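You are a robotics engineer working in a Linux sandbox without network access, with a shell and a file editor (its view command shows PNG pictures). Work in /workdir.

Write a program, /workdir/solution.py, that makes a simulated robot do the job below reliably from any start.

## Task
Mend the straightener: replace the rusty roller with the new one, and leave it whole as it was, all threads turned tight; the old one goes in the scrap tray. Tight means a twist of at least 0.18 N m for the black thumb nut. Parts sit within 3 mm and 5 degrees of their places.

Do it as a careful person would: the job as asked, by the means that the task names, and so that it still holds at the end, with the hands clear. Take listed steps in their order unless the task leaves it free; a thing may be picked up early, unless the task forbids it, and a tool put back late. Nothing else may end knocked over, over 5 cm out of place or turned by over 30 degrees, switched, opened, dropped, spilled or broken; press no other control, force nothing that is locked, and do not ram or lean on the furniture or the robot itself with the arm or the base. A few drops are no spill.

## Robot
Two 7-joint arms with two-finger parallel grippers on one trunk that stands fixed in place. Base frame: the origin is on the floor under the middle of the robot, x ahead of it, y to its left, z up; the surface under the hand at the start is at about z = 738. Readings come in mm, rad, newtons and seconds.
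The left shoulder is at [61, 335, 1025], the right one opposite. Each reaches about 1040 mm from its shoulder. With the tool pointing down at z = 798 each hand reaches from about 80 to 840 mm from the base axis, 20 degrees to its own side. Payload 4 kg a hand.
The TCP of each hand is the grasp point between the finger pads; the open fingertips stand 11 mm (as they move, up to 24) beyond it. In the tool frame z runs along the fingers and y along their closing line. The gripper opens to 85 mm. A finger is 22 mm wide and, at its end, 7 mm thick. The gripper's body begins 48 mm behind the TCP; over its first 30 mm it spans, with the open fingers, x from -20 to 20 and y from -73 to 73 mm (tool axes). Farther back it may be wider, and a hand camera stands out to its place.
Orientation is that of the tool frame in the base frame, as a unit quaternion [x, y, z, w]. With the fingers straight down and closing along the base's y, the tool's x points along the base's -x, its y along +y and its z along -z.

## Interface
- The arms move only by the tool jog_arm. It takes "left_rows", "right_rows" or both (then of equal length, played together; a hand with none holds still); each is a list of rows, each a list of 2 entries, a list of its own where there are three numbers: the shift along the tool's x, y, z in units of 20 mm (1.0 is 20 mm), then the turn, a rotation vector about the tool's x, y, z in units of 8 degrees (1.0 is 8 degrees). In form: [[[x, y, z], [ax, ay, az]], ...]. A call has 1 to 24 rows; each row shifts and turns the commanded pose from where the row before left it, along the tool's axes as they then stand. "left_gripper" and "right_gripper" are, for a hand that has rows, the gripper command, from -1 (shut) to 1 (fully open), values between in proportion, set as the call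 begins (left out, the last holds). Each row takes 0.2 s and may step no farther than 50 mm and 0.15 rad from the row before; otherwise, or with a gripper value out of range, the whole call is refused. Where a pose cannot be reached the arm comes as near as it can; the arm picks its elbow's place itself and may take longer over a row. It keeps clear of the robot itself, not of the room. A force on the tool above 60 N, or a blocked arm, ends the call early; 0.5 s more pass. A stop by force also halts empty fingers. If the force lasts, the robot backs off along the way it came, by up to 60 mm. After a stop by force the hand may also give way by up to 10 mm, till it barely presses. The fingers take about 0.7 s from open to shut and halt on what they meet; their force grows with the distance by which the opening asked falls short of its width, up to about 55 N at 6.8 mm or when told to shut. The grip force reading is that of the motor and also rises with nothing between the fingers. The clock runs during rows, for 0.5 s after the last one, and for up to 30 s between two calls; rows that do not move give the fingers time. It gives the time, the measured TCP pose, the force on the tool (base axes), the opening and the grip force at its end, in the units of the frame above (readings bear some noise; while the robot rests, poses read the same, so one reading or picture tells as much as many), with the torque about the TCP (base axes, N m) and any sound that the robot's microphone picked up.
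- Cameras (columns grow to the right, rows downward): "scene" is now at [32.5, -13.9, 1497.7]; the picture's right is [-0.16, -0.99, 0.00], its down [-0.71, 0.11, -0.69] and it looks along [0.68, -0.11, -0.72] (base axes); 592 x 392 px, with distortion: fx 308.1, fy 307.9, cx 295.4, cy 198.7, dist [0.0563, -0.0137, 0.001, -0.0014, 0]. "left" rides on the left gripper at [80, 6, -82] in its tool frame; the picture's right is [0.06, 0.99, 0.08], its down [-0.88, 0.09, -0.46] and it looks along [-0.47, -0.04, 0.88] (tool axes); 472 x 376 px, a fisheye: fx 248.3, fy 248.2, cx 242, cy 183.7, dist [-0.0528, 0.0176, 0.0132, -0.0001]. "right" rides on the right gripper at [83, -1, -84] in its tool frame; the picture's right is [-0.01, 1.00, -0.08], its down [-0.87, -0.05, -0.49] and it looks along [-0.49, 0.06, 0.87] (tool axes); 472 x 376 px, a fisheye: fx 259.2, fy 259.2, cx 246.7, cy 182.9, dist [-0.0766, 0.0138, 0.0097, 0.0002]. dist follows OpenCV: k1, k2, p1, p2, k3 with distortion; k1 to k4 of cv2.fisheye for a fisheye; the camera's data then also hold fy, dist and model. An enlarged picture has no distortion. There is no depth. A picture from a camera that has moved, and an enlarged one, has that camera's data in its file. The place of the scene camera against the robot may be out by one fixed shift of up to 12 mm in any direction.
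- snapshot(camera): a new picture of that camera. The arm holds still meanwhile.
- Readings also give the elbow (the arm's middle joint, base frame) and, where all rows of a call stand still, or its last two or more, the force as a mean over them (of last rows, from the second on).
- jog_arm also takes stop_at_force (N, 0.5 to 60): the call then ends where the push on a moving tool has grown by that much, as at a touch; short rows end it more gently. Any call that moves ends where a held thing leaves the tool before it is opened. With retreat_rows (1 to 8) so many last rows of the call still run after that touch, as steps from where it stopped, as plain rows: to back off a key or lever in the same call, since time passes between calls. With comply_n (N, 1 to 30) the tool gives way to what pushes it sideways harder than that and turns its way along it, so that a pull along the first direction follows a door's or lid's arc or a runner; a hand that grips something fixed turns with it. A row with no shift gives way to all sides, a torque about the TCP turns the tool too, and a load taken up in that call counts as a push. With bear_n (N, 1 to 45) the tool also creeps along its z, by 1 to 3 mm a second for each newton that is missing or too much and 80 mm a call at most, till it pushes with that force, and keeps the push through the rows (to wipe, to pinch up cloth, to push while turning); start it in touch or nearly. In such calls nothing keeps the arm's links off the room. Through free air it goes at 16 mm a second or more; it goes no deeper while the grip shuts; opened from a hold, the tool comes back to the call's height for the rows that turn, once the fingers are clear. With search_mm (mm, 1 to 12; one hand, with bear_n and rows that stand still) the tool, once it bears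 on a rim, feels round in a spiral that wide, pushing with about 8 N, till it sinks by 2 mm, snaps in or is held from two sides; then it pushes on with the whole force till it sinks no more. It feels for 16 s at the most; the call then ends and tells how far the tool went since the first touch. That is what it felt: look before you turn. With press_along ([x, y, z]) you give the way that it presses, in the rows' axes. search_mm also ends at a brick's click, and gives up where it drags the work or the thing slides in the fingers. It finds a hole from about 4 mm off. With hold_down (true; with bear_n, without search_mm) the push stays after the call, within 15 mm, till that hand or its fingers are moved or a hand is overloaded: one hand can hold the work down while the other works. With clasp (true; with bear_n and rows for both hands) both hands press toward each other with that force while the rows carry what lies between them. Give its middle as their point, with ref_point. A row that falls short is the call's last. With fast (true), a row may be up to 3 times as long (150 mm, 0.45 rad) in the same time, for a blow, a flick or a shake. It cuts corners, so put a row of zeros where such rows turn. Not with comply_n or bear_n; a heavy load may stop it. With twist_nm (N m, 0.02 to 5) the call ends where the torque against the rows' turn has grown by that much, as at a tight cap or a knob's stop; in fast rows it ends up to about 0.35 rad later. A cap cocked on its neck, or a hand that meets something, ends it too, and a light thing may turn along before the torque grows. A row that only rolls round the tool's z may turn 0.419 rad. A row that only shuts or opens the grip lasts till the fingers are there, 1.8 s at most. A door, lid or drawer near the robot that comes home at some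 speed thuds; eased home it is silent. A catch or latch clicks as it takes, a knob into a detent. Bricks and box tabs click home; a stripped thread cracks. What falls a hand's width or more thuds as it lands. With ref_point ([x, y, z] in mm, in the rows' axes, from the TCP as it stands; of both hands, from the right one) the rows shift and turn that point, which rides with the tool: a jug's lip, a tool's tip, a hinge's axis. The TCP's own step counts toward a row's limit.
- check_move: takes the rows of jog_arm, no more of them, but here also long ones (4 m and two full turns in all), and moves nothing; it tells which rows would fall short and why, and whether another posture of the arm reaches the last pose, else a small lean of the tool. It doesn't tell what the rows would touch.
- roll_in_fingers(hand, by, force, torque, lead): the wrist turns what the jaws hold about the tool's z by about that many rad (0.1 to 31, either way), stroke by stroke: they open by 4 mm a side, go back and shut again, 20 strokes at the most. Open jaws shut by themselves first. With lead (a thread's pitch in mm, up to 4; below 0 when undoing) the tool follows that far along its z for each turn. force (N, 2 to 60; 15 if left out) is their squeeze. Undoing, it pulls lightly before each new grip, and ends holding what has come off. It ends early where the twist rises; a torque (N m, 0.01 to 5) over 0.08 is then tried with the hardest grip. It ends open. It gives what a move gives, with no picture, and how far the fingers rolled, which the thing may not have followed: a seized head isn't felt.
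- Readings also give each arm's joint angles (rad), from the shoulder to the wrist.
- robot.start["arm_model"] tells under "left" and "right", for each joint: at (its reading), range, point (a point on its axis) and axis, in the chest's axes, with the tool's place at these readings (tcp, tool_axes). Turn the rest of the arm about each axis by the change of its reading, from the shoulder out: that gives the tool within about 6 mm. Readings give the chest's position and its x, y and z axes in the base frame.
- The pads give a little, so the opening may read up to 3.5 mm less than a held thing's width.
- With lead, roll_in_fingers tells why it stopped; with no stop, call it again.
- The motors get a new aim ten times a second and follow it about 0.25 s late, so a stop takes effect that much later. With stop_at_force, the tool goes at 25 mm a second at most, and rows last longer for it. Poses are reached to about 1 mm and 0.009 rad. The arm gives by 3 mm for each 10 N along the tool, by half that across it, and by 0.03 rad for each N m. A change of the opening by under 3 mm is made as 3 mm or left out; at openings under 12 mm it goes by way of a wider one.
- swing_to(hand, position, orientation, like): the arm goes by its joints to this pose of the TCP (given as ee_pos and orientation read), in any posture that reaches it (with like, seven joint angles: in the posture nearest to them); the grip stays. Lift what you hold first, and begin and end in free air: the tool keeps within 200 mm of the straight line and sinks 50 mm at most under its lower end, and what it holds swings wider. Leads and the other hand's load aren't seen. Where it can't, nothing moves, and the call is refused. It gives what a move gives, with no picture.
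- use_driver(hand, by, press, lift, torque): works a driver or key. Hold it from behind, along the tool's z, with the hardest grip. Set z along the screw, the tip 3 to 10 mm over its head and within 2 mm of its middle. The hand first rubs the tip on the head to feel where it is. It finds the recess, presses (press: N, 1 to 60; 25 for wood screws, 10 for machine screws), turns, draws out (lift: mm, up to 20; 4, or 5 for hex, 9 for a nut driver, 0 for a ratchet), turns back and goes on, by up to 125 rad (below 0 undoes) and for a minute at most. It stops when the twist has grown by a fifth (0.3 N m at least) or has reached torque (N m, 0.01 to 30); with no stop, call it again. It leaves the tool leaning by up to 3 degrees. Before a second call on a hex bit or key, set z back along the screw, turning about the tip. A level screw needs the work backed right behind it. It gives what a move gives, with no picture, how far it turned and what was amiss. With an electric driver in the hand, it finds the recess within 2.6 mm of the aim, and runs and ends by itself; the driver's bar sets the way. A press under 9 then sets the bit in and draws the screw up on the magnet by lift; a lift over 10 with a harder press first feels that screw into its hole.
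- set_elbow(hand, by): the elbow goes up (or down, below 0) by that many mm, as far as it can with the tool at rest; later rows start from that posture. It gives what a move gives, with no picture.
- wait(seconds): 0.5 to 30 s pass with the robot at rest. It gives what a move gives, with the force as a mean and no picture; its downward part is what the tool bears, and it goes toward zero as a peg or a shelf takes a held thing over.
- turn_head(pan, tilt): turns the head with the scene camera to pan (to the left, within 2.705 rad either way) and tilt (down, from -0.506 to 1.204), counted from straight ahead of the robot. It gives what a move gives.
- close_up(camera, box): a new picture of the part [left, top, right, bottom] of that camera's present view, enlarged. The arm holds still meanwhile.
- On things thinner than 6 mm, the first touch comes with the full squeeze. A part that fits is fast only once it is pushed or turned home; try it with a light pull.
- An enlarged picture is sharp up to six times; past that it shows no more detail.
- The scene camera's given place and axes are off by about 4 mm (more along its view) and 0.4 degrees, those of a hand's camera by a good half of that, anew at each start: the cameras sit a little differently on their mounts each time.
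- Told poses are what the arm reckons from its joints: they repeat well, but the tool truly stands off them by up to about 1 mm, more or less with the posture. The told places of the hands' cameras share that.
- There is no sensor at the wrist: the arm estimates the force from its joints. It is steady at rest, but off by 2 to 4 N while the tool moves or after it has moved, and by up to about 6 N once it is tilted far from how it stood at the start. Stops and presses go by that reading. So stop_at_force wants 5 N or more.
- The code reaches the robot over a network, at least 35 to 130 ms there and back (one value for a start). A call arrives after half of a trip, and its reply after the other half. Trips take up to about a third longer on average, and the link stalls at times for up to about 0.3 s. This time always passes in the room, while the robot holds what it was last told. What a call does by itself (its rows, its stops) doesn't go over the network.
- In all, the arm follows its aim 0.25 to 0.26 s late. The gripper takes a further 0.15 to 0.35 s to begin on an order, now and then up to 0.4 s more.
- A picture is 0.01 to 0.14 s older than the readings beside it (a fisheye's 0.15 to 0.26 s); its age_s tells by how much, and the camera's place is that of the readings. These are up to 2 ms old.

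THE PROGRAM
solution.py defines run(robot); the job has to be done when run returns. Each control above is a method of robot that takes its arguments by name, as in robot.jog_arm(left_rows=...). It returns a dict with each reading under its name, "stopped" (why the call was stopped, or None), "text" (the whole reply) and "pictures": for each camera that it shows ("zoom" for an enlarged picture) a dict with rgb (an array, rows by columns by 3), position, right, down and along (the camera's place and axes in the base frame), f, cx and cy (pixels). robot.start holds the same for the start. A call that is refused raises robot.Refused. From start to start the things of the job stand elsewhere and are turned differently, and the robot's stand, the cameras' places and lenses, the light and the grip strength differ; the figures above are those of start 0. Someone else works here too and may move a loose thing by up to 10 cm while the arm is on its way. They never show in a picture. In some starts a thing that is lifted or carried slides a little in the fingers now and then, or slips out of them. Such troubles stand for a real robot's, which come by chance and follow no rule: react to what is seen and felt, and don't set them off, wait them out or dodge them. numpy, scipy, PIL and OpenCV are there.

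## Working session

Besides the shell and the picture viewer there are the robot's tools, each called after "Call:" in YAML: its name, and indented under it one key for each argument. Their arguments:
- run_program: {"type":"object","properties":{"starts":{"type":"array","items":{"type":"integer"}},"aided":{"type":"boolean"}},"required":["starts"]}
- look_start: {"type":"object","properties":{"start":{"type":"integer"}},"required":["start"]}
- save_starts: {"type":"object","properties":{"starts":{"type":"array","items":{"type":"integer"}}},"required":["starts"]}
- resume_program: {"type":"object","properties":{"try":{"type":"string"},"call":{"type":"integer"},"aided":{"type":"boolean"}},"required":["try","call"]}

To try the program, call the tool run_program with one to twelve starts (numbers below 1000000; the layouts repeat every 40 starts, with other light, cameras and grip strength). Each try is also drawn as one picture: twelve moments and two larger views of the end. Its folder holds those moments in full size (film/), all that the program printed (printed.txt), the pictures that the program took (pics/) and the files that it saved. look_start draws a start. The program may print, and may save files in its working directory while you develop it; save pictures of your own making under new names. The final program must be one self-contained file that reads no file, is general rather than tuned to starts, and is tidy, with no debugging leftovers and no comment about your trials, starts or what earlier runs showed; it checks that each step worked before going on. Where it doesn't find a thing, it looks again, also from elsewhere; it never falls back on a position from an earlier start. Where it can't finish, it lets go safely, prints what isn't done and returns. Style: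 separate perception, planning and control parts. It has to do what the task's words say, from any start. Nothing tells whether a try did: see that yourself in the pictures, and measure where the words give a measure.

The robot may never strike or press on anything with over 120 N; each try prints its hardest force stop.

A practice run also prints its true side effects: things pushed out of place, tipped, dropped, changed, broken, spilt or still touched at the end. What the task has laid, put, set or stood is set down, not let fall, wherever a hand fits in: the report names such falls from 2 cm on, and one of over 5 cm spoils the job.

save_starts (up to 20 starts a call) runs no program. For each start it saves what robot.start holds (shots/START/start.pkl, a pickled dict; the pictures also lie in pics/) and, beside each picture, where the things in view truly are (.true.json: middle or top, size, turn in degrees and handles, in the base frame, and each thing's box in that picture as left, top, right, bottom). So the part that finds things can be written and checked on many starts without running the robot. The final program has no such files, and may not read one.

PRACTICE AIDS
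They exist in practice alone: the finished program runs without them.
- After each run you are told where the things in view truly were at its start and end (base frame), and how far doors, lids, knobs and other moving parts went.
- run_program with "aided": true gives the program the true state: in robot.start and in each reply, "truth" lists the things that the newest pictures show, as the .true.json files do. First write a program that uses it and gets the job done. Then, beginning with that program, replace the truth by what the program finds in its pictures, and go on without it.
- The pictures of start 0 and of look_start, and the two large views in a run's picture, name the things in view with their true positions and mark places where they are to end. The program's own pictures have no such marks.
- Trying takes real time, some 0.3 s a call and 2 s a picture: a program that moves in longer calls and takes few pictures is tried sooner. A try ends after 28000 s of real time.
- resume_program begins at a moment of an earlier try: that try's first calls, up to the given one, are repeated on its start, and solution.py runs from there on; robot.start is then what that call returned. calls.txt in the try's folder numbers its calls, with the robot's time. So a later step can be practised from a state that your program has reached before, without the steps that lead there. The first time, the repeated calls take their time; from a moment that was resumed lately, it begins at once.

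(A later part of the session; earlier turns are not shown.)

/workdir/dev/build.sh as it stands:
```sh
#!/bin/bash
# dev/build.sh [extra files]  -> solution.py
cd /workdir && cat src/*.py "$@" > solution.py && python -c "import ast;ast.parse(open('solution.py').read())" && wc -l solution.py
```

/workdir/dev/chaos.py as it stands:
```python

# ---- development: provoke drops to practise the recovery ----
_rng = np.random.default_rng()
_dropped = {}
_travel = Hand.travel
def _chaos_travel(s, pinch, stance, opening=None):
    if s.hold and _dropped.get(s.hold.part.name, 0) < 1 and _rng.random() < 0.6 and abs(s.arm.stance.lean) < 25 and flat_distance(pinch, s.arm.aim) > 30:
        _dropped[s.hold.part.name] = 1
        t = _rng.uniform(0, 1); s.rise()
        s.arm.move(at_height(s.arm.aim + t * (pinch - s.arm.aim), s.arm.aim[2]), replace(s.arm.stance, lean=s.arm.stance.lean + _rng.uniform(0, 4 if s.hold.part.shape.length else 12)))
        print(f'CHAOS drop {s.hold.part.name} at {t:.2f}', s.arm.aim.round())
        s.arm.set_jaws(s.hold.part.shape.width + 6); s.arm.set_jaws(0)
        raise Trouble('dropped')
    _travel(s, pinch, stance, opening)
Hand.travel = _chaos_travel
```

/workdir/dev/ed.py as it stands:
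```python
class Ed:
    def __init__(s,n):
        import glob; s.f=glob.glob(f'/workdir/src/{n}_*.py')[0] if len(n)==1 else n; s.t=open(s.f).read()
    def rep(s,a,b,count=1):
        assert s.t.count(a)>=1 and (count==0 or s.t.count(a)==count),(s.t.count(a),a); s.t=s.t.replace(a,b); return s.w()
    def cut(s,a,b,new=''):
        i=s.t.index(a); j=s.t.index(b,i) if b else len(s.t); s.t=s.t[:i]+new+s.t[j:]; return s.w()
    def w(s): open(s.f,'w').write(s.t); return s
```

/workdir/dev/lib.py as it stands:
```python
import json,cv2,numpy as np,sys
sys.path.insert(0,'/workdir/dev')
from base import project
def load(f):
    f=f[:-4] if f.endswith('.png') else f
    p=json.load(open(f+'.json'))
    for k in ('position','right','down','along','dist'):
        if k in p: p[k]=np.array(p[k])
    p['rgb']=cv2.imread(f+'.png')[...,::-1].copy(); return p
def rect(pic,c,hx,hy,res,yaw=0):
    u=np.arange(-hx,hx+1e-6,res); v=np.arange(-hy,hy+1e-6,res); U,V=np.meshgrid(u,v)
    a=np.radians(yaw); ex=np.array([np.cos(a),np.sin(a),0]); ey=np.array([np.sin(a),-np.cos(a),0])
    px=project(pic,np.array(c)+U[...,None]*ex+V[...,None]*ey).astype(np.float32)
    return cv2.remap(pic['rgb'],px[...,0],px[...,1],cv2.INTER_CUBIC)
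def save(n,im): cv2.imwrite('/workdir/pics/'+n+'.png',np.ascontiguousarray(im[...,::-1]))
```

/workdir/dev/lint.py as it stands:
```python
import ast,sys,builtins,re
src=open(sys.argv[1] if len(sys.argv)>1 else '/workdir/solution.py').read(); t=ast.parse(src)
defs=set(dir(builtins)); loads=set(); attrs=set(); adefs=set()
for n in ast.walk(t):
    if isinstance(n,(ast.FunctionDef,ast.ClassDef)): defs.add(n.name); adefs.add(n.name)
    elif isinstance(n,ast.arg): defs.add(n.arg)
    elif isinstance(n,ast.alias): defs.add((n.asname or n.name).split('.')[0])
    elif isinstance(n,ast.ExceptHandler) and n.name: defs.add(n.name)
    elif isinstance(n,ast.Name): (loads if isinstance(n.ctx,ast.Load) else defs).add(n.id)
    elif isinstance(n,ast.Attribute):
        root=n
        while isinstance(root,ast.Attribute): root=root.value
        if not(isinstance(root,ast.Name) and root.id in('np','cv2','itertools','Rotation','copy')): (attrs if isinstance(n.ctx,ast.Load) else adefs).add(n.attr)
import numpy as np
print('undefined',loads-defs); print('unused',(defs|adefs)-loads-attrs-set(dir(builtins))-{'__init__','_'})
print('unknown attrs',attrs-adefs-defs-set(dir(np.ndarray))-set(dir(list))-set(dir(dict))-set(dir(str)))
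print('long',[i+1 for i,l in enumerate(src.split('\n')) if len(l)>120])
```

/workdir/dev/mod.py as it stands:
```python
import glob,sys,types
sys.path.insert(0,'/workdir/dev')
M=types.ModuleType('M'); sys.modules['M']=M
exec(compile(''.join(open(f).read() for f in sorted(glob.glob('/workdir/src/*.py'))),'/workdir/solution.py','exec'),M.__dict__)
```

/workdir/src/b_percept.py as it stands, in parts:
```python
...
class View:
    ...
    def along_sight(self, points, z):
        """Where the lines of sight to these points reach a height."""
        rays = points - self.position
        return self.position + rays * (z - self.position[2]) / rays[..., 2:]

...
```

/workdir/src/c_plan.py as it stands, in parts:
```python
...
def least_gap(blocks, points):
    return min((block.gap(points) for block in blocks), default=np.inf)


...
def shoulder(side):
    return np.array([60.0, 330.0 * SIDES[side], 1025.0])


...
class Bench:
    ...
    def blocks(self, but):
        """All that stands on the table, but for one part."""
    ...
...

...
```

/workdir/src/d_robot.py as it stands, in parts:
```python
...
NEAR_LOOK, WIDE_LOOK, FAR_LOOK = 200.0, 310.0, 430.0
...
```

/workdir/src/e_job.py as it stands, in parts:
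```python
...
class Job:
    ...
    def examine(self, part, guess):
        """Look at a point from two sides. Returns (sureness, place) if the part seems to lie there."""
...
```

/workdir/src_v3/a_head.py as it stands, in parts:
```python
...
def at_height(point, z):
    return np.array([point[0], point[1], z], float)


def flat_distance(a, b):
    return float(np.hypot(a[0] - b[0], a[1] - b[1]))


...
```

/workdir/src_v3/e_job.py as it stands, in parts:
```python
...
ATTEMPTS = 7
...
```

```bash
cd /workdir && grep -n "enlargement\|lowest = place" src/*.py | head; dev/py - <<'E'
from ed import Ed
b=Ed('b')
b.rep('if merit > 0.3]','if merit > 0.15]')
c=Ed('c')
c.rep('''    def is_known_ring(self''','''    def grounded(self, view, point, but):
        """A point seen in one view, moved along its line of sight to the table unless something stands under it."""
        if least_gap(self.blocks(but), at_height(point, self.table_z)[None]) < 15:
            return point
        return view.along_sight(point, self.table_z + 10)

    def is_known_ring(self''')
e=Ed('e')
e.rep('''ATTEMPTS = 7
SURE = 0.33
''','''ATTEMPTS = 8
LOOK_TURNS = (0, 0, 45, -45)
SURE = 0.33
''')
e.rep('''        self.scene = self.hand = self.bench = None
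''','''        self.scene = self.hand = self.bench = None
        self.look_turn = 0
''')
e.rep('''        for count in range(ATTEMPTS):
            try:''','''        """Do a step, and after trouble do it again, looking from other sides too. Returns whether it was done."""
        for count, self.look_turn in zip(range(ATTEMPTS), itertools.cycle(LOOK_TURNS)):
            try:''')
e.rep('''        return min(self.hands, key=lambda hand: flat_distance(point, shoulder(hand.side)) - favour * (hand is self.hand))
''','''        return min(self.hands,
                   key=lambda hand: flat_distance(point, shoulder(hand.side)) - favour * (hand is self.hand))
''')
e.rep('''50 + shape.length / 3, FAR_LOOK, shifts=(-85, 85))''','''50 + shape.length / 3, FAR_LOOK, self.look_turn, (-85, 85))''')
e.rep('''[self.examine(part, guess)]''','''[self.examine(part, self.bench.grounded(view, guess, part))]''')
E
dev/py /tmp/plan.py; dev/build.sh; python dev/lint.py
```

```text
src/b_percept.py:341:        enlargement = abs((self.view.position - self.top.centre)[2] / (self.view.position - middle)[2])
src/b_percept.py:342:        girth = np.pi * self.ring.width * enlargement
src/c_plan.py:318:        lowest = place.foot - shape.sag(place.axis) * UP
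0 spacer
   the fingers can't get at the spacer
   1.0s
1 spacer
   take Stance(heading=np.float64(-9.000000000000028), lean=30, shift=0.0)
   down [ 414. -136.  746.] Stance(heading=np.float64(28.768116595620526), lean=np.float64(-30.199999999999996), shift=0.0)
   0.1s
3 first
   take Stance(heading=np.float64(-15.0), lean=-10, shift=0.0)
   down [ 495. -158.  731.] Stance(heading=np.float64(-53.3710803070618), lean=np.float64(40.99999999999999), shift=0.0)
   0.3s
5 first
   take Stance(heading=np.float64(-16.803899655014995), lean=-15, shift=0.0)
   down [ 502. -186.  739.] Stance(heading=np.float64(-86.96840253228976), lean=np.float64(51.5), shift=0.0)
   0.7s
6 top
   drag (array([631.77856832, -60.88136314, 764.41358311]), Stance(heading=np.float64(25.204927605810646), lean=0, shift=0.0), array([-28.97777479,  -7.76457135,   0.        ]))
   1.3s
8 spacer
   take Stance(heading=np.float64(-29.0), lean=0, shift=np.float64(5.0))
   down [ 430. -236.  747.] Stance(heading=np.float64(0.0), lean=0, shift=np.float64(5.0))
   0.3s
9 spacer
   take Stance(heading=np.float64(104.0), lean=0, shift=np.float64(0.0))
   down [ 396. -255.  741.] Stance(heading=np.float64(0.0), lean=0, shift=np.float64(0.0))
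   0.2s
10 spacer
   take Stance(heading=np.float64(3.0), lean=0, shift=np.float64(5.0))
   down [ 474. -146.  733.] Stance(heading=np.float64(0.0), lean=0, shift=np.float64(5.0))
   0.3s
11 rusty
   take Stance(heading=np.float64(-2.842170943040401e-14), lean=0, shift=np.float64(0.0))
   down [ 356. -126.  737.] Stance(heading=np.float64(0.0), lean=0, shift=np.float64(0.0))
   0.2s
1702 solution.py
undefined set()
unused {'run'}
unknown attrs {'turn_head', 'jog_arm', 'Refused', 'as_rotvec', 'close_up', 'fun', 'swing_to', 'wait', 'snapshot', 'as_matrix', 'apply'}
long []
```

```bash
cd /workdir && dev/py - <<'E'
from ed import Ed
c=Ed('dev/chaos.py')
c.rep('''replace(s.arm.stance, lean=s.arm.stance.lean + _rng''','''replace(s.arm.stance, heading=s.arm.stance.heading + t * (stance.heading - s.arm.stance.heading), lean=s.arm.stance.lean + _rng''')
E
dev/build.sh dev/shim.py dev/chaos.py
```

```text
1792 solution.py
```

Call:
run_program:
  starts: [12,13,14,15,16,17,18,19,20,21,22,23]
  aided: true

```text
start 12: the program ran to its end; ended at 1430 s after 853 calls; force stops 0; side effects: none; picture: runs/025_start12/film.png
truly, at the start (base frame, mm): roller middle [688.0, -130.0, 777.0], turned -76.0 degrees; roller middle [580.0, -188.0, 745.0], turned -168.0 degrees; yellow top plate middle [708.0, -153.0, 801.0], turned -76.0 degrees; black thumb nut middle [688.0, -71.0, 815.0], turned -76.0 degrees; black thumb nut middle [728.0, -234.0, 816.0], turned 145.0 degrees; rusty roller middle [701.0, -183.0, 777.0], turned -76.0 degrees; scrap top [629.0, 59.0, 742.0], turned -52.0 degrees; scrap tray middle [629.0, 59.0, 752.0], turned -52.0 degrees
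truly, at the end (base frame, mm): 
CHAOS drop second thumb nut at 0.95 [ 530. -282.  854.]
While trying to take the second thumb nut off: dropped
CHAOS drop top plate at 0.45 [ 579. -186.  854.]
While trying to take the top plate off: dropped
While trying to take the top plate off: the top plate is not in the fingers
CHAOS drop spacer at 0.14 [ 671. -187.  853.]
While trying to take its spacer off: dropped
CHAOS drop rusty roller at 0.32 [ 670. -108.  853.]
While trying to put the rusty roller in the scrap tray: dropped
While trying to put the rusty roller in the scrap tray: the rusty roller is not in the fingers
CHAOS drop first thumb nut at 0.50 [584. -97. 853.]
While trying to screw the first thumb nut tight: dropped
While trying to screw the first thumb nut tight: stopped in row 4 (right hand): the held thing left the tool; the commanded pose is now the measured one
The first thumb nut is down and tight with 0.53 N m.
The second thumb nut is down and tight with 0.40 N m.
The straightener is mended.

start 13: the program ran to its end; ended at 1501 s after 850 calls; force stops 0; side effects: none; picture: runs/025_start13/film.png
truly, at the start (base frame, mm): roller middle [442.0, -250.0, 739.0], turned -175.0 degrees; roller middle [606.0, -95.0, 770.0], turned -92.0 degrees; roller middle [603.0, -149.0, 770.0], turned -92.0 degrees; yellow top plate middle [618.0, -123.0, 794.0], turned -92.0 degrees; black thumb nut middle [622.0, -40.0, 808.0], turned 172.0 degrees; black thumb nut middle [615.0, -206.0, 808.0], turned -92.0 degrees; scrap top [686.0, 201.0, 736.0], turned -117.0 degrees; scrap tray middle [686.0, 201.0, 747.0], turned -117.0 degrees
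truly, at the end (base frame, mm): roller middle [632.0, -123.0, 770.0], turned 173.0 degrees; roller middle [630.0, -177.0, 770.0], turned -92.0 degrees; roller middle [605.0, -95.0, 770.0], turned -92.0 degrees; brass spacer middle [605.0, -95.0, 782.0], turned -92.0 degrees; roller middle [603.0, -149.0, 770.0], turned -92.0 degrees; brass spacer middle [603.0, -149.0, 782.0], turned -92.0 degrees; yellow top plate middle [619.0, -123.0, 794.0], turned 87.0 degrees; black thumb nut middle [622.0, -40.0, 808.0], turned -9.0 degrees; black thumb nut middle [615.0, -206.0, 808.0], turned 20.0 degrees; rusty roller middle [687.0, 202.0, 743.0], turned -23.0 degrees; scrap top [686.0, 201.0, 736.0], turned -117.0 degrees
CHAOS drop first thumb nut at 0.66 [480. -35. 846.]
While trying to take the first thumb nut off: dropped
CHAOS drop second thumb nut at 0.89 [ 410. -198.  846.]
While trying to take the second thumb nut off: dropped
CHAOS drop top plate at 0.17 [ 582. -105.  846.]
While trying to take the top plate off: dropped
CHAOS drop spacer at 0.28 [ 571. -121.  846.]
While trying to take its spacer off: dropped
While trying to put the spacer on: the spacer does not sit right in the fingers
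The first thumb nut is down and tight with 0.39 N m.
The second thumb nut is down and tight with 0.37 N m.
The straightener is mended.

start 14: the program ran to its end; ended at 1292 s after 756 calls; force stops 0; side effects: none; picture: runs/025_start14/film.png
truly, at the start (base frame, mm): roller middle [576.0, -422.0, 753.0], turned -154.0 degrees; roller middle [644.0, -136.0, 784.0], turned -99.0 degrees; roller middle [635.0, -190.0, 784.0], turned -99.0 degrees; yellow top plate middle [653.0, -165.0, 808.0], turned -99.0 degrees; black thumb nut middle [666.0, -83.0, 823.0], turned 40.0 degrees; black thumb nut middle [641.0, -247.0, 822.0], turned 85.0 degrees; scrap top [629.0, 187.0, 750.0], turned -74.0 degrees; scrap tray middle [629.0, 187.0, 760.0], turned -74.0 degrees
truly, at the end (base frame, mm): roller middle [668.0, -167.0, 784.0], turned -156.0 degrees; roller middle [659.0, -221.0, 784.0], turned -99.0 degrees; roller middle [644.0, -136.0, 784.0], turned -99.0 degrees; brass spacer middle [643.0, -136.0, 797.0], turned -98.0 degrees; roller middle [635.0, -189.0, 784.0], turned -98.0 degrees; brass spacer middle [635.0, -189.0, 797.0], turned -98.0 degrees; yellow top plate middle [654.0, -165.0, 808.0], turned 81.0 degrees; black thumb nut middle [666.0, -83.0, 822.0], turned 30.0 degrees; black thumb nut middle [641.0, -247.0, 822.0], turned -115.0 degrees; rusty roller middle [629.0, 186.0, 757.0], turned -25.0 degrees; scrap top [629.0, 187.0, 750.0], turned -74.0 degrees
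CHAOS drop second thumb nut at 0.48 [ 538. -230.  860.]
While trying to take the second thumb nut off: dropped
CHAOS drop top plate at 0.09 [ 633. -168.  860.]
While trying to take the top plate off: dropped
CHAOS drop spacer at 0.52 [ 557. -148.  860.]
While trying to take its spacer off: dropped
While trying to put the new roller on: the new roller is not in the fingers
CHAOS drop new roller at 0.12 [ 522. -396.  860.]
While trying to put the new roller on: dropped
CHAOS drop first thumb nut at 0.51 [562. -66. 860.]
While trying to screw the first thumb nut tight: dropped
The first thumb nut is down and tight with 0.39 N m.
The second thumb nut is down and tight with 0.41 N m.
The straightener is mended.

start 15: the program ran to its end; ended at 1337 s after 728 calls; force stops 0; side effects: none; picture: runs/025_start15/film.png
truly, at the start (base frame, mm): roller middle [540.0, -86.0, 750.0], turned 21.0 degrees; roller middle [666.0, 5.0, 780.0], turned -84.0 degrees; roller middle [671.0, -48.0, 780.0], turned -84.0 degrees; yellow top plate middle [682.0, -20.0, 803.0], turned -84.0 degrees; black thumb nut middle [674.0, 61.0, 818.0], turned 121.0 degrees; black thumb nut middle [691.0, -102.0, 817.0], turned -84.0 degrees; scrap top [727.0, 295.0, 746.0], turned -84.0 degrees; scrap tray middle [727.0, 295.0, 757.0], turned -84.0 degrees
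truly, at the end (base frame, mm): roller middle [696.0, -19.0, 780.0], turned -5.0 degrees; roller middle [701.0, -72.0, 780.0], turned -84.0 degrees; roller middle [666.0, 5.0, 780.0], turned -84.0 degrees; brass spacer middle [666.0, 5.0, 792.0], turned -84.0 degrees; roller middle [671.0, -48.0, 780.0], turned -84.0 degrees; brass spacer middle [671.0, -48.0, 792.0], turned -84.0 degrees; yellow top plate middle [683.0, -21.0, 803.0], turned -84.0 degrees; black thumb nut middle [674.0, 61.0, 817.0], turned 13.0 degrees; black thumb nut middle [691.0, -102.0, 817.0], turned -18.0 degrees; rusty roller middle [728.0, 295.0, 753.0], turned -27.0 degrees; scrap top [727.0, 295.0, 746.0], turned -84.0 degrees
CHAOS drop first thumb nut at 0.27 [616.  55. 856.]
While trying to take the first thumb nut off: dropped
CHAOS drop top plate at 0.44 [588.  13. 856.]
While trying to take the top plate off: dropped
While trying to take the top plate off: the top plate is not in the fingers
CHAOS drop rusty roller at 0.12 [444.   1. 856.]
While trying to put the rusty roller in the scrap tray: dropped
While trying to put the rusty roller in the scrap tray: the rusty roller is not in the fingers
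CHAOS drop new roller at 0.05 [549. -82. 856.]
While trying to put the new roller on: dropped
CHAOS drop spacer at 0.78 [649. -24. 856.]
While trying to put the spacer on: dropped
The first thumb nut is down and tight with 0.41 N m.
The second thumb nut is down and tight with 0.38 N m.
The straightener is mended.

start 16: the program ran to its end; ended at 628 s after 386 calls; force stops 0; side effects: st roller4 was dropped, not set down; picture: runs/025_start16/film.png
truly, at the start (base frame, mm): roller middle [772.0, -356.0, 739.0], turned 38.0 degrees; roller middle [608.0, -188.0, 771.0], turned -93.0 degrees; roller middle [605.0, -243.0, 771.0], turned -93.0 degrees; brass spacer middle [605.0, -243.0, 783.0], turned -93.0 degrees; yellow top plate middle [621.0, -216.0, 795.0], turned -93.0 degrees; black thumb nut middle [625.0, -131.0, 810.0], turned -74.0 degrees; black thumb nut middle [617.0, -301.0, 811.0], turned 34.0 degrees; scrap top [582.0, 59.0, 736.0], turned -86.0 degrees; scrap tray middle [582.0, 59.0, 746.0], turned -86.0 degrees
truly, at the end (base frame, mm): 
CHAOS drop second thumb nut at 0.04 [ 609. -301.  848.]
While trying to take the second thumb nut off: dropped
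CHAOS drop top plate at 0.33 [ 579. -249.  849.]
While trying to take the top plate off: dropped
CHAOS drop new roller at 0.08 [ 761. -340.  848.]
While trying to put the new roller on: dropped
While trying to put the new roller on: the fingers met something on the way down
While trying to put the new roller on: the fingers met something on the way down
While trying to put the new roller on: the fingers met something on the way down
While trying to put the new roller on: the fingers met something on the way down
While trying to put the new roller on: the fingers met something on the way down
While trying to put the new roller on: the fingers met something on the way down
While trying to put the new roller on: the fingers met something on the way down
Not done: put the new roller on; put the spacer on; put the top plate on; screw the first thumb nut tight; screw the second thumb nut tight

start 17: the program ran to its end; ended at 954 s after 453 calls; force stops 0; side effects: st nut0 was dropped, not set down; picture: runs/025_start17/film.png
truly, at the start (base frame, mm): roller middle [637.0, -57.0, 750.0], turned -85.0 degrees; roller middle [690.0, -45.0, 779.0], turned -77.0 degrees; roller middle [702.0, -96.0, 779.0], turned -77.0 degrees; yellow top plate middle [709.0, -67.0, 802.0], turned -77.0 degrees; black thumb nut middle [691.0, 10.0, 816.0], turned -176.0 degrees; black thumb nut middle [728.0, -145.0, 817.0], turned -45.0 degrees; scrap top [592.0, 158.0, 746.0], turned -81.0 degrees; scrap tray middle [592.0, 158.0, 757.0], turned -81.0 degrees
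truly, at the end (base frame, mm): roller middle [710.0, -14.0, 779.0], turned -77.0 degrees; brass spacer middle [710.0, -14.0, 791.0], turned -77.0 degrees; roller middle [637.0, -57.0, 750.0], turned -85.0 degrees; brass spacer middle [694.0, -71.0, 777.0], turned -70.0 degrees; roller middle [735.0, -115.0, 779.0], turned -77.0 degrees; brass spacer middle [735.0, -115.0, 791.0], turned -77.0 degrees; roller middle [690.0, -45.0, 779.0], turned -77.0 degrees; brass spacer middle [690.0, -45.0, 791.0], turned -77.0 degrees; roller middle [702.0, -96.0, 779.0], turned -77.0 degrees; brass spacer middle [702.0, -96.0, 791.0], turned -77.0 degrees; yellow top plate middle [623.0, -191.0, 748.0], turned 136.0 degrees; black thumb nut middle [542.0, -24.0, 751.0], turned 37.0 degrees; black thumb nut middle [505.0, -181.0, 751.0], turned 12.0 degrees; rusty roller middle [723.0, -64.0, 779.0], turned -77.0 degrees; scrap top [592.0, 158.0, 746.0], turned -81.0 degrees
CHAOS drop first thumb nut at 0.72 [542. -27. 853.]
While trying to take the first thumb nut off: dropped
CHAOS drop second thumb nut at 0.39 [ 647. -166.  854.]
While trying to take the second thumb nut off: dropped
CHAOS drop top plate at 0.82 [ 623. -192.  854.]
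While trying to take the top plate off: dropped
CHAOS drop spacer at 0.06 [711. -67. 854.]
While trying to take its spacer off: dropped
While trying to take its spacer off: the fingers can't get at the spacer
While trying to take its spacer off: the fingers can't get at the spacer
While trying to take its spacer off: the fingers can't get at the spacer
While trying to take its spacer off: the fingers can't get at the spacer
While trying to take its spacer off: the fingers can't get at the spacer
While trying to take its spacer off: the fingers can't get at the spacer
While trying to take its spacer off: the fingers can't get at the spacer
Not done: take its spacer off; put the rusty roller in the scrap tray; put the new roller on; put the spacer on; put the top plate on; screw the first thumb nut tight; screw the second thumb nut tight

start 18: the program ran to its end; ended at 1278 s after 720 calls; force stops 0; side effects: none; picture: runs/025_start18/film.png
truly, at the start (base frame, mm): roller middle [614.0, -153.0, 754.0], turned 134.0 degrees; roller middle [577.0, -7.0, 784.0], turned -86.0 degrees; yellow top plate middle [589.0, 20.0, 807.0], turned -86.0 degrees; black thumb nut middle [584.0, 100.0, 821.0], turned -150.0 degrees; black thumb nut middle [594.0, -60.0, 821.0], turned 70.0 degrees; rusty roller middle [574.0, 45.0, 784.0], turned -86.0 degrees; scrap top [695.0, 267.0, 751.0], turned -44.0 degrees; scrap tray middle [695.0, 267.0, 761.0], turned -44.0 degrees; leaflet middle [759.0, -80.0, 875.0], turned -85.0 degrees
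truly, at the end (base frame, mm): roller middle [602.0, 21.0, 784.0], turned -86.0 degrees; roller middle [606.0, -31.0, 784.0], turned -86.0 degrees; roller middle [574.0, 45.0, 784.0], turned 107.0 degrees; brass spacer middle [574.0, 45.0, 796.0], turned -112.0 degrees; roller middle [577.0, -7.0, 784.0], turned -86.0 degrees; brass spacer middle [577.0, -7.0, 796.0], turned -86.0 degrees; yellow top plate middle [590.0, 20.0, 807.0], turned -86.0 degrees; black thumb nut middle [584.0, 100.0, 820.0], turned -177.0 degrees; black thumb nut middle [594.0, -60.0, 820.0], turned 2.0 degrees; rusty roller middle [696.0, 269.0, 758.0], turned 29.0 degrees; scrap top [695.0, 267.0, 751.0], turned -44.0 degrees
CHAOS drop first thumb nut at 0.48 [481.  93. 857.]
While trying to take the first thumb nut off: dropped
CHAOS drop second thumb nut at 0.37 [513. -65. 858.]
While trying to take the second thumb nut off: dropped
CHAOS drop top plate at 0.94 [415.  13. 857.]
While trying to take the top plate off: dropped
CHAOS drop rusty roller at 0.53 [441.  -3. 857.]
While trying to put the rusty roller in the scrap tray: dropped
CHAOS drop new roller at 0.07 [ 608. -141.  857.]
While trying to put the new roller on: dropped
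CHAOS drop spacer at 0.39 [425.  37. 857.]
While trying to put the spacer on: dropped
While trying to screw the first thumb nut tight: the first thumb nut is not in the fingers
While trying to screw the first thumb nut tight: the first thumb nut is not seen on its stud
The first thumb nut is down and tight with 0.40 N m.
The second thumb nut is down and tight with 0.39 N m.
The straightener is mended.

start 19: the program ran to its end; ended at 2365 s after 1261 calls; force stops 0; side effects: none; picture: runs/025_start19/film.png
truly, at the start (base frame, mm): roller middle [541.0, -426.0, 749.0], turned 114.0 degrees; roller middle [692.0, -201.0, 783.0], turned -98.0 degrees; brass spacer middle [692.0, -201.0, 797.0], turned -98.0 degrees; yellow top plate middle [712.0, -174.0, 809.0], turned -98.0 degrees; black thumb nut middle [724.0, -83.0, 827.0], turned -63.0 degrees; black thumb nut middle [699.0, -264.0, 826.0], turned -6.0 degrees; rusty roller middle [700.0, -142.0, 783.0], turned -98.0 degrees; scrap top [639.0, 95.0, 745.0], turned -119.0 degrees; scrap tray middle [639.0, 95.0, 755.0], turned -119.0 degrees
truly, at the end (base frame, mm): roller middle [719.0, -235.0, 783.0], turned -98.0 degrees; roller middle [700.0, -142.0, 783.0], turned 116.0 degrees; roller middle [692.0, -201.0, 783.0], turned -98.0 degrees; yellow top plate middle [712.0, -173.0, 809.0], turned 82.0 degrees; black thumb nut middle [724.0, -83.0, 825.0], turned -54.0 degrees; black thumb nut middle [699.0, -264.0, 825.0], turned -81.0 degrees; rusty roller middle [641.0, 96.0, 753.0], turned 15.0 degrees; scrap top [639.0, 95.0, 745.0], turned -119.0 degrees
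While trying to take the second thumb nut off: stopped in row 8 (right hand): the held thing left the tool; the commanded pose is now the measured one
While trying to take the second thumb nut off: the second thumb nut is not in the fingers
CHAOS drop top plate at 0.35 [ 672. -166.  863.]
While trying to take the top plate off: dropped
CHAOS drop rusty roller at 0.66 [642.  -5. 863.]
While trying to put the rusty roller in the scrap tray: dropped
CHAOS drop new roller at 0.24 [ 578. -357.  863.]
While trying to put the new roller on: dropped
CHAOS drop spacer at 0.37 [ 556. -121.  863.]
While trying to put the spacer on: dropped
CHAOS drop first thumb nut at 0.82 [685. -77. 863.]
While trying to screw the first thumb nut tight: dropped
The first thumb nut is down and tight with 0.39 N m.
CHAOS drop second thumb nut at 0.50 [ 608. -219.  863.]
While trying to screw the second thumb nut tight: dropped
The second thumb nut is down and tight with 0.38 N m.
The straightener is mended.

start 20: the program ran to its end; ended at 1102 s after 660 calls; force stops 0; side effects: st bar was dropped, not set down; st rusty was dropped, not set down; st roller4 was dropped, not set down; picture: runs/025_start20/film.png
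truly, at the start (base frame, mm): roller middle [534.0, -225.0, 751.0], turned -147.0 degrees; roller middle [621.0, -79.0, 784.0], turned -99.0 degrees; roller middle [612.0, -137.0, 784.0], turned -99.0 degrees; brass spacer middle [612.0, -137.0, 797.0], turned -99.0 degrees; yellow top plate middle [631.0, -110.0, 809.0], turned -99.0 degrees; black thumb nut middle [646.0, -23.0, 824.0], turned -99.0 degrees; black thumb nut middle [617.0, -198.0, 825.0], turned 47.0 degrees; scrap top [666.0, 192.0, 747.0], turned -85.0 degrees; scrap tray middle [666.0, 192.0, 757.0], turned -85.0 degrees; leaflet middle [823.0, -235.0, 868.0], turned -80.0 degrees
truly, at the end (base frame, mm): roller middle [646.0, -112.0, 784.0], turned -159.0 degrees; roller middle [636.0, -170.0, 784.0], turned -99.0 degrees; roller middle [621.0, -79.0, 784.0], turned -99.0 degrees; roller middle [612.0, -137.0, 784.0], turned -99.0 degrees; brass spacer middle [612.0, -137.0, 797.0], turned -99.0 degrees; yellow top plate middle [632.0, -111.0, 809.0], turned -99.0 degrees; black thumb nut middle [646.0, -23.0, 824.0], turned -31.0 degrees; black thumb nut middle [617.0, -198.0, 824.0], turned 57.0 degrees; rusty roller middle [669.0, 194.0, 755.0], turned 2.0 degrees; scrap top [666.0, 192.0, 747.0], turned -85.0 degrees
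CHAOS drop top plate at 0.60 [557. -71. 863.]
While trying to take the top plate off: dropped
While trying to take the top plate off: the fingers met something on the way down
CHAOS drop rusty roller at 0.44 [523. -98. 864.]
While trying to put the rusty roller in the scrap tray: dropped
While trying to put the rusty roller in the scrap tray: stopped in row 3 (left hand): the held thing left the tool; the commanded pose is now the measured one
CHAOS drop new roller at 0.16 [ 550. -207.  863.]
While trying to put the new roller on: dropped
CHAOS drop spacer at 0.11 [456. -81. 863.]
While trying to put the spacer on: dropped
While trying to put the top plate on: stopped in row 3 (right hand): the held thing left the tool; the commanded pose is now the measured one
CHAOS drop first thumb nut at 0.46 [530.  -4. 863.]
While trying to screw the first thumb nut tight: dropped
The first thumb nut is down and tight with 0.45 N m.
The second thumb nut is down and tight with 0.56 N m.
The straightener is mended.

start 21: the program ran to its end; ended at 2413 s after 1310 calls; force stops 0; side effects: none; picture: runs/025_start21/film.png
truly, at the start (base frame, mm): roller middle [578.0, -167.0, 742.0], turned -108.0 degrees; roller middle [674.0, 1.0, 775.0], turned -78.0 degrees; roller middle [685.0, -55.0, 775.0], turned -78.0 degrees; yellow top plate middle [694.0, -24.0, 799.0], turned -78.0 degrees; black thumb nut middle [676.0, 61.0, 814.0], turned -78.0 degrees; black thumb nut middle [711.0, -109.0, 814.0], turned -78.0 degrees; scrap top [559.0, 150.0, 739.0], turned -99.0 degrees; scrap tray middle [559.0, 150.0, 749.0], turned -99.0 degrees
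truly, at the end (base frame, mm): roller middle [696.0, 34.0, 775.0], turned -22.0 degrees; roller middle [708.0, -21.0, 775.0], turned -80.0 degrees; roller middle [720.0, -76.0, 775.0], turned -78.0 degrees; roller middle [673.0, 1.0, 775.0], turned -78.0 degrees; brass spacer middle [673.0, 1.0, 787.0], turned -78.0 degrees; roller middle [685.0, -55.0, 775.0], turned -78.0 degrees; brass spacer middle [685.0, -55.0, 787.0], turned -78.0 degrees; yellow top plate middle [694.0, -23.0, 799.0], turned -79.0 degrees; black thumb nut middle [676.0, 61.0, 814.0], turned 144.0 degrees; black thumb nut middle [711.0, -109.0, 814.0], turned -103.0 degrees; rusty roller middle [561.0, 153.0, 746.0], turned -48.0 degrees; scrap top [559.0, 150.0, 739.0], turned -99.0 degrees
While trying to take the first thumb nut off: the right hand did not get to its goal
While trying to take the first thumb nut off: the right hand did not get to its goal
CHAOS drop first thumb nut at 0.71 [525.  29. 852.]
While trying to take the first thumb nut off: dropped
CHAOS drop spacer at 0.77 [558.  25. 853.]
While trying to take its spacer off: dropped
CHAOS drop rusty roller at 0.61 [588.  84. 852.]
While trying to put the rusty roller in the scrap tray: dropped
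While trying to put the rusty roller in the scrap tray: stopped in row 3 (right hand): the held thing left the tool; the commanded pose is now the measured one
CHAOS drop new roller at 0.84 [678.   2. 852.]
While trying to put the new roller on: dropped
While trying to put the new roller on: the new roller is not seen
While trying to put the new roller on: the new roller is not in the fingers
CHAOS drop top plate at 0.11 [466.  20. 853.]
While trying to put the top plate on: dropped
The first thumb nut is down and tight with 0.38 N m.
CHAOS drop second thumb nut at 0.60 [ 596. -126.  853.]
While trying to screw the second thumb nut tight: dropped
While trying to screw the second thumb nut tight: the second thumb nut slid in the fingers
The second thumb nut is down and tight with 0.44 N m.
The straightener is mended.

start 22: the program ran to its end; ended at 1664 s after 1072 calls; force stops 0; side effects: st bar was dropped, not set down; picture: runs/025_start22/film.png
truly, at the start (base frame, mm): roller middle [669.0, -225.0, 754.0], turned 180.0 degrees; roller middle [662.0, -48.0, 786.0], turned -90.0 degrees; roller middle [661.0, -105.0, 786.0], turned -90.0 degrees; yellow top plate middle [676.0, -77.0, 811.0], turned -90.0 degrees; black thumb nut middle [677.0, 11.0, 826.0], turned -90.0 degrees; black thumb nut middle [676.0, -164.0, 827.0], turned -145.0 degrees; scrap top [635.0, 154.0, 750.0], turned -36.0 degrees; scrap tray middle [635.0, 154.0, 761.0], turned -36.0 degrees
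truly, at the end (base frame, mm): roller middle [691.0, -20.0, 786.0], turned -90.0 degrees; brass spacer middle [691.0, -20.0, 799.0], turned -90.0 degrees; roller middle [669.0, -225.0, 754.0], turned 180.0 degrees; brass spacer middle [691.0, -77.0, 799.0], turned -90.0 degrees; roller middle [691.0, -133.0, 786.0], turned -90.0 degrees; brass spacer middle [691.0, -133.0, 799.0], turned -90.0 degrees; roller middle [662.0, -48.0, 786.0], turned -90.0 degrees; brass spacer middle [662.0, -48.0, 799.0], turned -90.0 degrees; roller middle [661.0, -105.0, 786.0], turned -90.0 degrees; brass spacer middle [661.0, -105.0, 799.0], turned -90.0 degrees; yellow top plate middle [606.0, -77.0, 752.0], turned -89.0 degrees; black thumb nut middle [461.0, 11.0, 756.0], turned -125.0 degrees; black thumb nut middle [460.0, -87.0, 756.0], turned 178.0 degrees; rusty roller middle [691.0, -77.0, 786.0], turned -90.0 degrees; scrap top [635.0, 154.0, 750.0], turned -36.0 degrees
CHAOS drop second thumb nut at 0.02 [ 672. -164.  866.]
While trying to take the second thumb nut off: dropped
CHAOS drop top plate at 0.55 [609. -76. 866.]
While trying to take the top plate off: dropped
While trying to take the top plate off: the top plate does not stand up
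While trying to take the top plate off: the top plate does not stand up
While trying to take the top plate off: the top plate does not stand up
While trying to take the top plate off: the top plate does not stand up
While trying to take the top plate off: the top plate does not stand up
While trying to take the top plate off: the top plate does not stand up
While trying to take the top plate off: the top plate does not stand up
Not done: take the top plate off; find the rusty roller; take its spacer off; put the rusty roller in the scrap tray; put the new roller on; put the spacer on; put the top plate on; screw the first thumb nut tight; screw the second thumb nut tight

start 23: the program ran to its end; ended at 1108 s after 694 calls; force stops 0; side effects: st nut1 was dropped, not set down; picture: runs/025_start23/film.png
truly, at the start (base frame, mm): roller middle [618.0, -96.0, 740.0], turned 40.0 degrees; roller middle [700.0, -118.0, 774.0], turned -101.0 degrees; brass spacer middle [700.0, -118.0, 787.0], turned -101.0 degrees; roller middle [689.0, -176.0, 774.0], turned -101.0 degrees; brass spacer middle [689.0, -176.0, 787.0], turned -101.0 degrees; yellow top plate middle [710.0, -150.0, 800.0], turned -101.0 degrees; black thumb nut middle [727.0, -60.0, 817.0], turned 134.0 degrees; black thumb nut middle [692.0, -239.0, 815.0], turned -101.0 degrees; scrap top [853.0, 89.0, 736.0], turned -123.0 degrees; scrap tray middle [853.0, 89.0, 747.0], turned -123.0 degrees
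truly, at the end (base frame, mm): roller middle [618.0, -96.0, 740.0], turned 40.0 degrees; brass spacer middle [736.0, -94.0, 787.0], turned -101.0 degrees; roller middle [725.0, -153.0, 774.0], turned -101.0 degrees; brass spacer middle [724.0, -153.0, 787.0], turned -119.0 degrees; roller middle [713.0, -211.0, 774.0], turned -101.0 degrees; brass spacer middle [713.0, -211.0, 787.0], turned -101.0 degrees; roller middle [700.0, -118.0, 774.0], turned -101.0 degrees; brass spacer middle [700.0, -118.0, 787.0], turned -101.0 degrees; roller middle [688.0, -176.0, 774.0], turned -102.0 degrees; brass spacer middle [688.0, -176.0, 787.0], turned -102.0 degrees; yellow top plate middle [637.0, -133.0, 749.0], turned -101.0 degrees; black thumb nut middle [605.0, -20.0, 741.0], turned 162.0 degrees; black thumb nut middle [590.0, -215.0, 741.0], turned -33.0 degrees; rusty roller middle [736.0, -94.0, 774.0], turned -101.0 degrees; scrap top [853.0, 89.0, 736.0], turned -123.0 degrees
CHAOS drop first thumb nut at 0.14 [696. -54. 855.]
While trying to take the first thumb nut off: dropped
While trying to take the first thumb nut off: stopped in row 3 (right hand): the held thing left the tool; the commanded pose is now the measured one
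CHAOS drop second thumb nut at 0.47 [ 592. -220.  855.]
While trying to take the second thumb nut off: dropped
CHAOS drop top plate at 0.07 [ 697. -147.  854.]
While trying to take the top plate off: dropped
While trying to take the top plate off: the top plate is not seen
While trying to take the top plate off: the top plate is not in the fingers
While trying to take the top plate off: the top plate is not seen
While trying to take the top plate off: the top plate is not seen
While trying to take the top plate off: the top plate is not in the fingers
While trying to take the top plate off: the top plate is not in the fingers
While trying to take the top plate off: the top plate is not seen
Not done: take the top plate off; find the rusty roller; take its spacer off; put the rusty roller in the scrap tray; put the new roller on; put the spacer on; put the top plate on; screw the first thumb nut tight; screw the second thumb nut tight
```

```bash
cd /workdir && grep -n -B14 -A6 "did not get to its goal" runs/025_start21/log.txt | cut -c1-230 | head -70
```

```text
91-   #66 139s mv [673.2  59.9 819.2] S(92,9) e [ 3.3 -2.  -0.1] [-0.1  0.2  0.4] F [9.7 4.9 2. ] Tz -0.09 w 24.3  
92-   #67 141s jaws 34 w 34.4 0.0 F [-0.4  2.1  2.5] Tz -0.09 0.04 
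93-   #68 144s mv [673.2  59.9 819.2] S(-28,9) e [-2.  -1.4 -0.4] [ 0.1 -0.   0.2] F [1.3 2.4 1.7] Tz -0.11 w 34.4  [ 0.6  1.2  0.1  0.5  0.   1.4 -1.1]
94-   #69 146s jaws 0 w 24.3 66.6 F [5.5 4.4 2.7] Tz -0.11 -0.1 
95-   #70 150s mv [672.6  59.4 819.4] S(92,9) e [ 3.7 -1.6 -0.4] [-0.2  0.2  0.6] F [11.8  3.3  2.7] Tz -0.42 w 24.3  
96-   #71 151s jaws 34 w 34.4 0.0 F [ 0.3 -0.2  2.6] Tz -0.42 -0.34 
97-   #72 155s mv [672.6  59.4 819.4] S(-28,9) e [-1.6 -1.  -0.5] [ 0.1 -0.   0.2] F [0.  2.5 3.2] Tz -0.01 w 34.4  [ 0.7  1.2  0.1  0.5  0.   1.4 -1.1]
98-   #73 157s jaws 0 w 24.3 66.1 F [3.3 8.8 2.5] Tz -0.01 0.01 
99-   #74 160s mv [672.1  59.1 819.6] S(92,9) e [ 4.4 -2.4  0.1] [-0.4  0.2  0.6] F [13.6  5.4  2.5] Tz -0.2 w 24.3  
100-   #75 162s jaws 34 w 34.4 0.1 F [1.5 2.  2.5] Tz -0.2 -0.06 
101-   #76 166s mv [672.1  59.1 819.6] S(-28,9) e [-2.2 -0.3 -0.7] [ 0.1 -0.   0.1] F [-1.2  4.2  2.1] Tz -0.1 w 34.4  [ 0.7  1.2  0.1  0.5  0.   1.4 -1.1]
102-   #77 167s jaws 0 w 24.3 66.9 F [4.9 8.7 2.3] Tz -0.1 -0.23 
103-   #78 171s mv [671.4  59.  819.7] S(92,9) e [ 4.6 -3.3  0.2] [-0.6  0.1  0.7] F [11.4  6.6  2.4] Tz -0.18 w 24.3  
104-   #79 173s mv [671.4  59.  826.2] S(92,9) e [ 4.7 -3.2 -6.2] [-0.8  0.  -0.1] F [11.9  7.4 -3.2] Tz -0.25 w 24.3  
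105:While trying to take the first thumb nut off: the right hand did not get to its goal
106- > clear_hands 
107-  #80 175s jaws 34 w 34.4 0.1 F [1.2 3.6 4.3] Tz -0.25 -0.05 
108-  #81 176s mv [676.2  55.8 852.8] S(92,9) e [-5.2  2.4  5.3] [ 0.7  0.1 -0.7] F [0.9 2.9 2.6] Tz -0.12 w 34.4  [ 0.4  1.2 -0.4  0.4  0.2  1.5  1. ]
109-  #82 180s mv [ 275. -360. 1045.] S(1,-1) e [ 4.6 -3.9  7.6] [ 0.  -0.8 -1. ] F [0.5 3.7 2.3] Tz -0.03 w 34.4  
110:While trying to take the first thumb nut off: the right hand did not get to its goal
111- > clear_hands 
112- > take_off first thumb nut
113-  > make_ready first thumb nut right
114-  > unscrew right first thumb nut
115-   = plan_spin right [676.36, 60.76, 852.83] -> [S(92,9),S(-28,9)] (0.0s)
116-   > sight_nut right first thumb nut [S(92,9),S(-28,9)]
```

```bash
cd /workdir && grep -n -B42 -A3 "first thumb nut is not in the fingers" runs/025_start18/log.txt | cut -c1-210 | grep -v level_st; echo; grep -n -B14 "does not sit right" runs/025_start13/log.txt | cut -c1-210
```

```text
987-      #477 pic right [176, 72, 267, 163] 
988-       = find_rings view nut [480.58, 94.96, 762.19] 17 -> [[480.77, 95.31, 762.19]] (0.1s)
989-      = find_part view nut [480.58, 94.96, 745.34] 17 -> [P([480.77  95.31 745.34],None)] (0.1s)
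990-     = inspect  -> P([480.77  95.31 745.34],None) (0.1s)
991-    = confirm  -> True (0.1s)
994-  = make_ready  -> [S(45,0)] (0.1s)
995-  > take right first thumb nut P([480.77  95.31 745.34],None) S(45,0)
996-   #478 775s mv [480.8  95.3 857.3] S(45,0) e [ 0.1  0.5 -1. ] [ 0.  -0.1 -0.1] F [-1.2  0.2  0.8] Tz 0.09 w 32.5  
997-   > reach_round right nut P([480.77  95.31 745.34],None) S(45,0)
998-    #479 776s mv [480.8  95.3 786.2] S(45,0) e [-0.4  0.2  0.1] [ 0.  -0.1 -0.1] F [-0.7  1.  -0.4] Tz 0.06 w 32.5  [ 0.7  0.9 -0.2  1.2  0.2  1.  -0.1]
999-    #480 778s mv [480.8  95.3 756.2] S(45,0) e [-0.   0.2 -1. ] [ 0.  -0.1 -0.1] F [-1.8 -0.1 -0.5] Tz 0.2 w 32.5  
1000-   #481 780s jaws 0 w 23.1 81.7 F [-1.8  0.2 -0.5] Tz 0.2 0.13 
1001-   > lift right first thumb nut P([480.57  95.39 745.34],None) True
1002-    > seen_hold right
1003-     #483 pic right [186, 193, 264, 272] TRUTH ('black thumb nut', (481.0, 96.0, 756.0), -75.0, 1)
1004-      = find_rings view nut [480.57, 95.39, 762.19] 7 -> [[479.84, 94.26, 762.19]] (0.0s)
1005-     = find_part view nut [480.57, 95.39, 745.34] 7 -> [P([479.84  94.26 745.34],None)] (0.0s)
1006-    = seen_hold  -> Hold([-1.29  0.28 10.56],None) (0.0s)
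1007-    #484 783s mv [480.8  95.3 857.3] S(45,0) e [-0.9 -0.   0.1] [ 0.  -0.1 -0.2] F [-0.8 -0.1 -1.4] Tz 0.17 w 23.1  [ 0.7  0.8 -0.2  1.1  0.2  1.2 -0.1]
1008-  > start_nut right S(149,0)
1009-   > find_post right S(149,0)
1010-    > carry_over right P([582.96  99.37 810.4 ],None) S(149,0)
1011-     #485 786s mv [581.7  99.8 857.3] S(149,0) e [-0.3  0.6 -0.5] [0.  0.1 0.1] F [-1.5 -0.8 -1. ] Tz -0.16 w 23.1  
1012-    = carry_over  -> [581.71, 99.79, 820.96] (0.0s)
1013-    > check_hold right
1014-     > seen_hold right
1015-      #487 pic right [187, 194, 266, 273] TRUTH ('black thumb nut', (582.0, 100.0, 857.0), 29.0, 1)
1016-       = find_rings view nut [582.65, 99.71, 863.08] 7 -> [[582.44, 99.62, 863.08]] (0.0s)
1017-      = find_part view nut [582.65, 99.71, 846.23] 7 -> [P([582.44  99.62 846.23],None)] (0.0s)
1018-     = seen_hold  -> Hold([-1.17  0.1  10.56],None) (0.0s)
1019-    #488 789s mv [581.9  99.9 832.9] S(149,0) e [-0.2  0.  -0.2] [0.1 0.2 0.2] F [-1.2  0.6  0.3] Tz 0.08 w 23.1  [ 0.5  1.1 -0.6  0.7  0.5  1.4  1.7]
1020-    #489 792s mv [581.9  99.9 822.9] S(149,0) e [-0.6  0.1  4.7] [0.1 0.2 0.2] F [-1.8  0.1  0.4] Tz 0.06 w 23.1 7 (right hand): the force on the tool changed by as much as  
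1021-   = find_post  -> [581.91, 99.88, 820.96] (0.0s)
1022-   #490 792s mv [581.9  99.9 826.6] S(149,0) e [-0.5  0.2  1. ] [0.  0.1 0.2] F [-1.7  0.2  1.7] Tz 0.07 w 23.1  
1023-  > screw_down right first thumb nut [S(149,0),S(-71,0)]
1024-   #491 793s jaws 0 w 23.1 81.5 F [-1.6  0.4  2.3] Tz 0.07 0.05 
1025-   #492 798s mv [581.9  99.9 826. ] S(-71,0) e [-0.3 -0.1  1.6] [ 0.2 -0.1  0.2] F [-0.4  0.8  2.9] Tz 0.02 w 23.1  
1026-   #493 799s jaws 32 w 31.7 0.0 F [-0.8  1.4 -1.2] Tz 0.02 0.16 
1027-   #494 803s mv [581.9  99.9 826. ] S(149,0) e [-0.1 -0.1  0.8] [-0.2 -0.2 -0. ] F [-1.   1.1 -1.8] Tz 0.02 w 31.7  [ 0.4  1.2 -0.9  0.7  0.9  1.5  1.6]
1028-   #495 805s jaws 0 w 0.0 65.3 F [-1.1  1.5 -1.8] Tz 0.02 0.06 
1029:While trying to screw the first thumb nut tight: the first thumb nut is not in the fingers
1030- > clear_hands 
1031-  #496 806s jaws 10 w 9.9 0.0 F [-1.1  1.4 -1.8] Tz 0.06 0.06 
1032-  #497 808s mv [581.9  99.9 857.3] S(149,0) e [-0.8  0.1 -1.1] [-0.2 -0.2  0.1] F [-0.6  0.  -0.4] Tz 0.03 w 9.9  [ 0.5  1.2 -0.9  0.7  0.8  1.5  1.6]

857-   > level_stances right spacer [P([550.57 -79.38 731.62],None),P([ 631.99 -123.6   776.92],None)] [0,3,6,9,12,16,20,25,30]
858-   = level_stances  -> [S(2,0),S(5,0)] (0.6s)
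859-  = make_ready  -> [S(2,0),S(5,0)] (0.6s)
860-  > take right spacer P([550.57 -79.38 731.62],None) S(2,0)
861-   #448 773s mv [553.6 -79.3 845.9] S(2,0) e [ 0.2  0.4 -0.7] [ 0.  -0.2  0.1] F [-0.6  0.4 -0.2] Tz -0.01 w 26.3  
862-   > reach_round right spacer P([550.57 -79.38 731.62],None) S(2,0)
863-    #449 774s mv [553.6 -79.3 769.6] S(2,0) e [-0.5 -0.  -0.1] [ 0.  -0.2  0.1] F [-0.5 -0.6  2. ] Tz 0.0 w 26.3  [ 0.5  0.8 -0.   1.4  0.   0.9 -0.4]
864-    #450 776s mv [553.6 -79.3 739.6] S(2,0) e [-0.1 -0.1  0.5] [ 0.  -0.2  0.1] F [-0.7 -1.4  0.1] Tz 0.04 w 26.3  
865-   #451 778s jaws 0 w 17.3 62.2 F [-0.8 -1.4  0.1] Tz 0.04 0.04 
866-   > lift right spacer P([550.43 -79.51 731.62],None) True
867-    > seen_hold right
868-     #453 pic right [222, 210, 301, 289] 
869-      = find_rings view spacer [550.43, -79.51, 741.64] 7 -> [] (0.0s)
870-     = find_part view spacer [550.43, -79.51, 731.62] 7 -> [] (0.0s)
871:While trying to put the spacer on: the spacer does not sit right in the fingers
```

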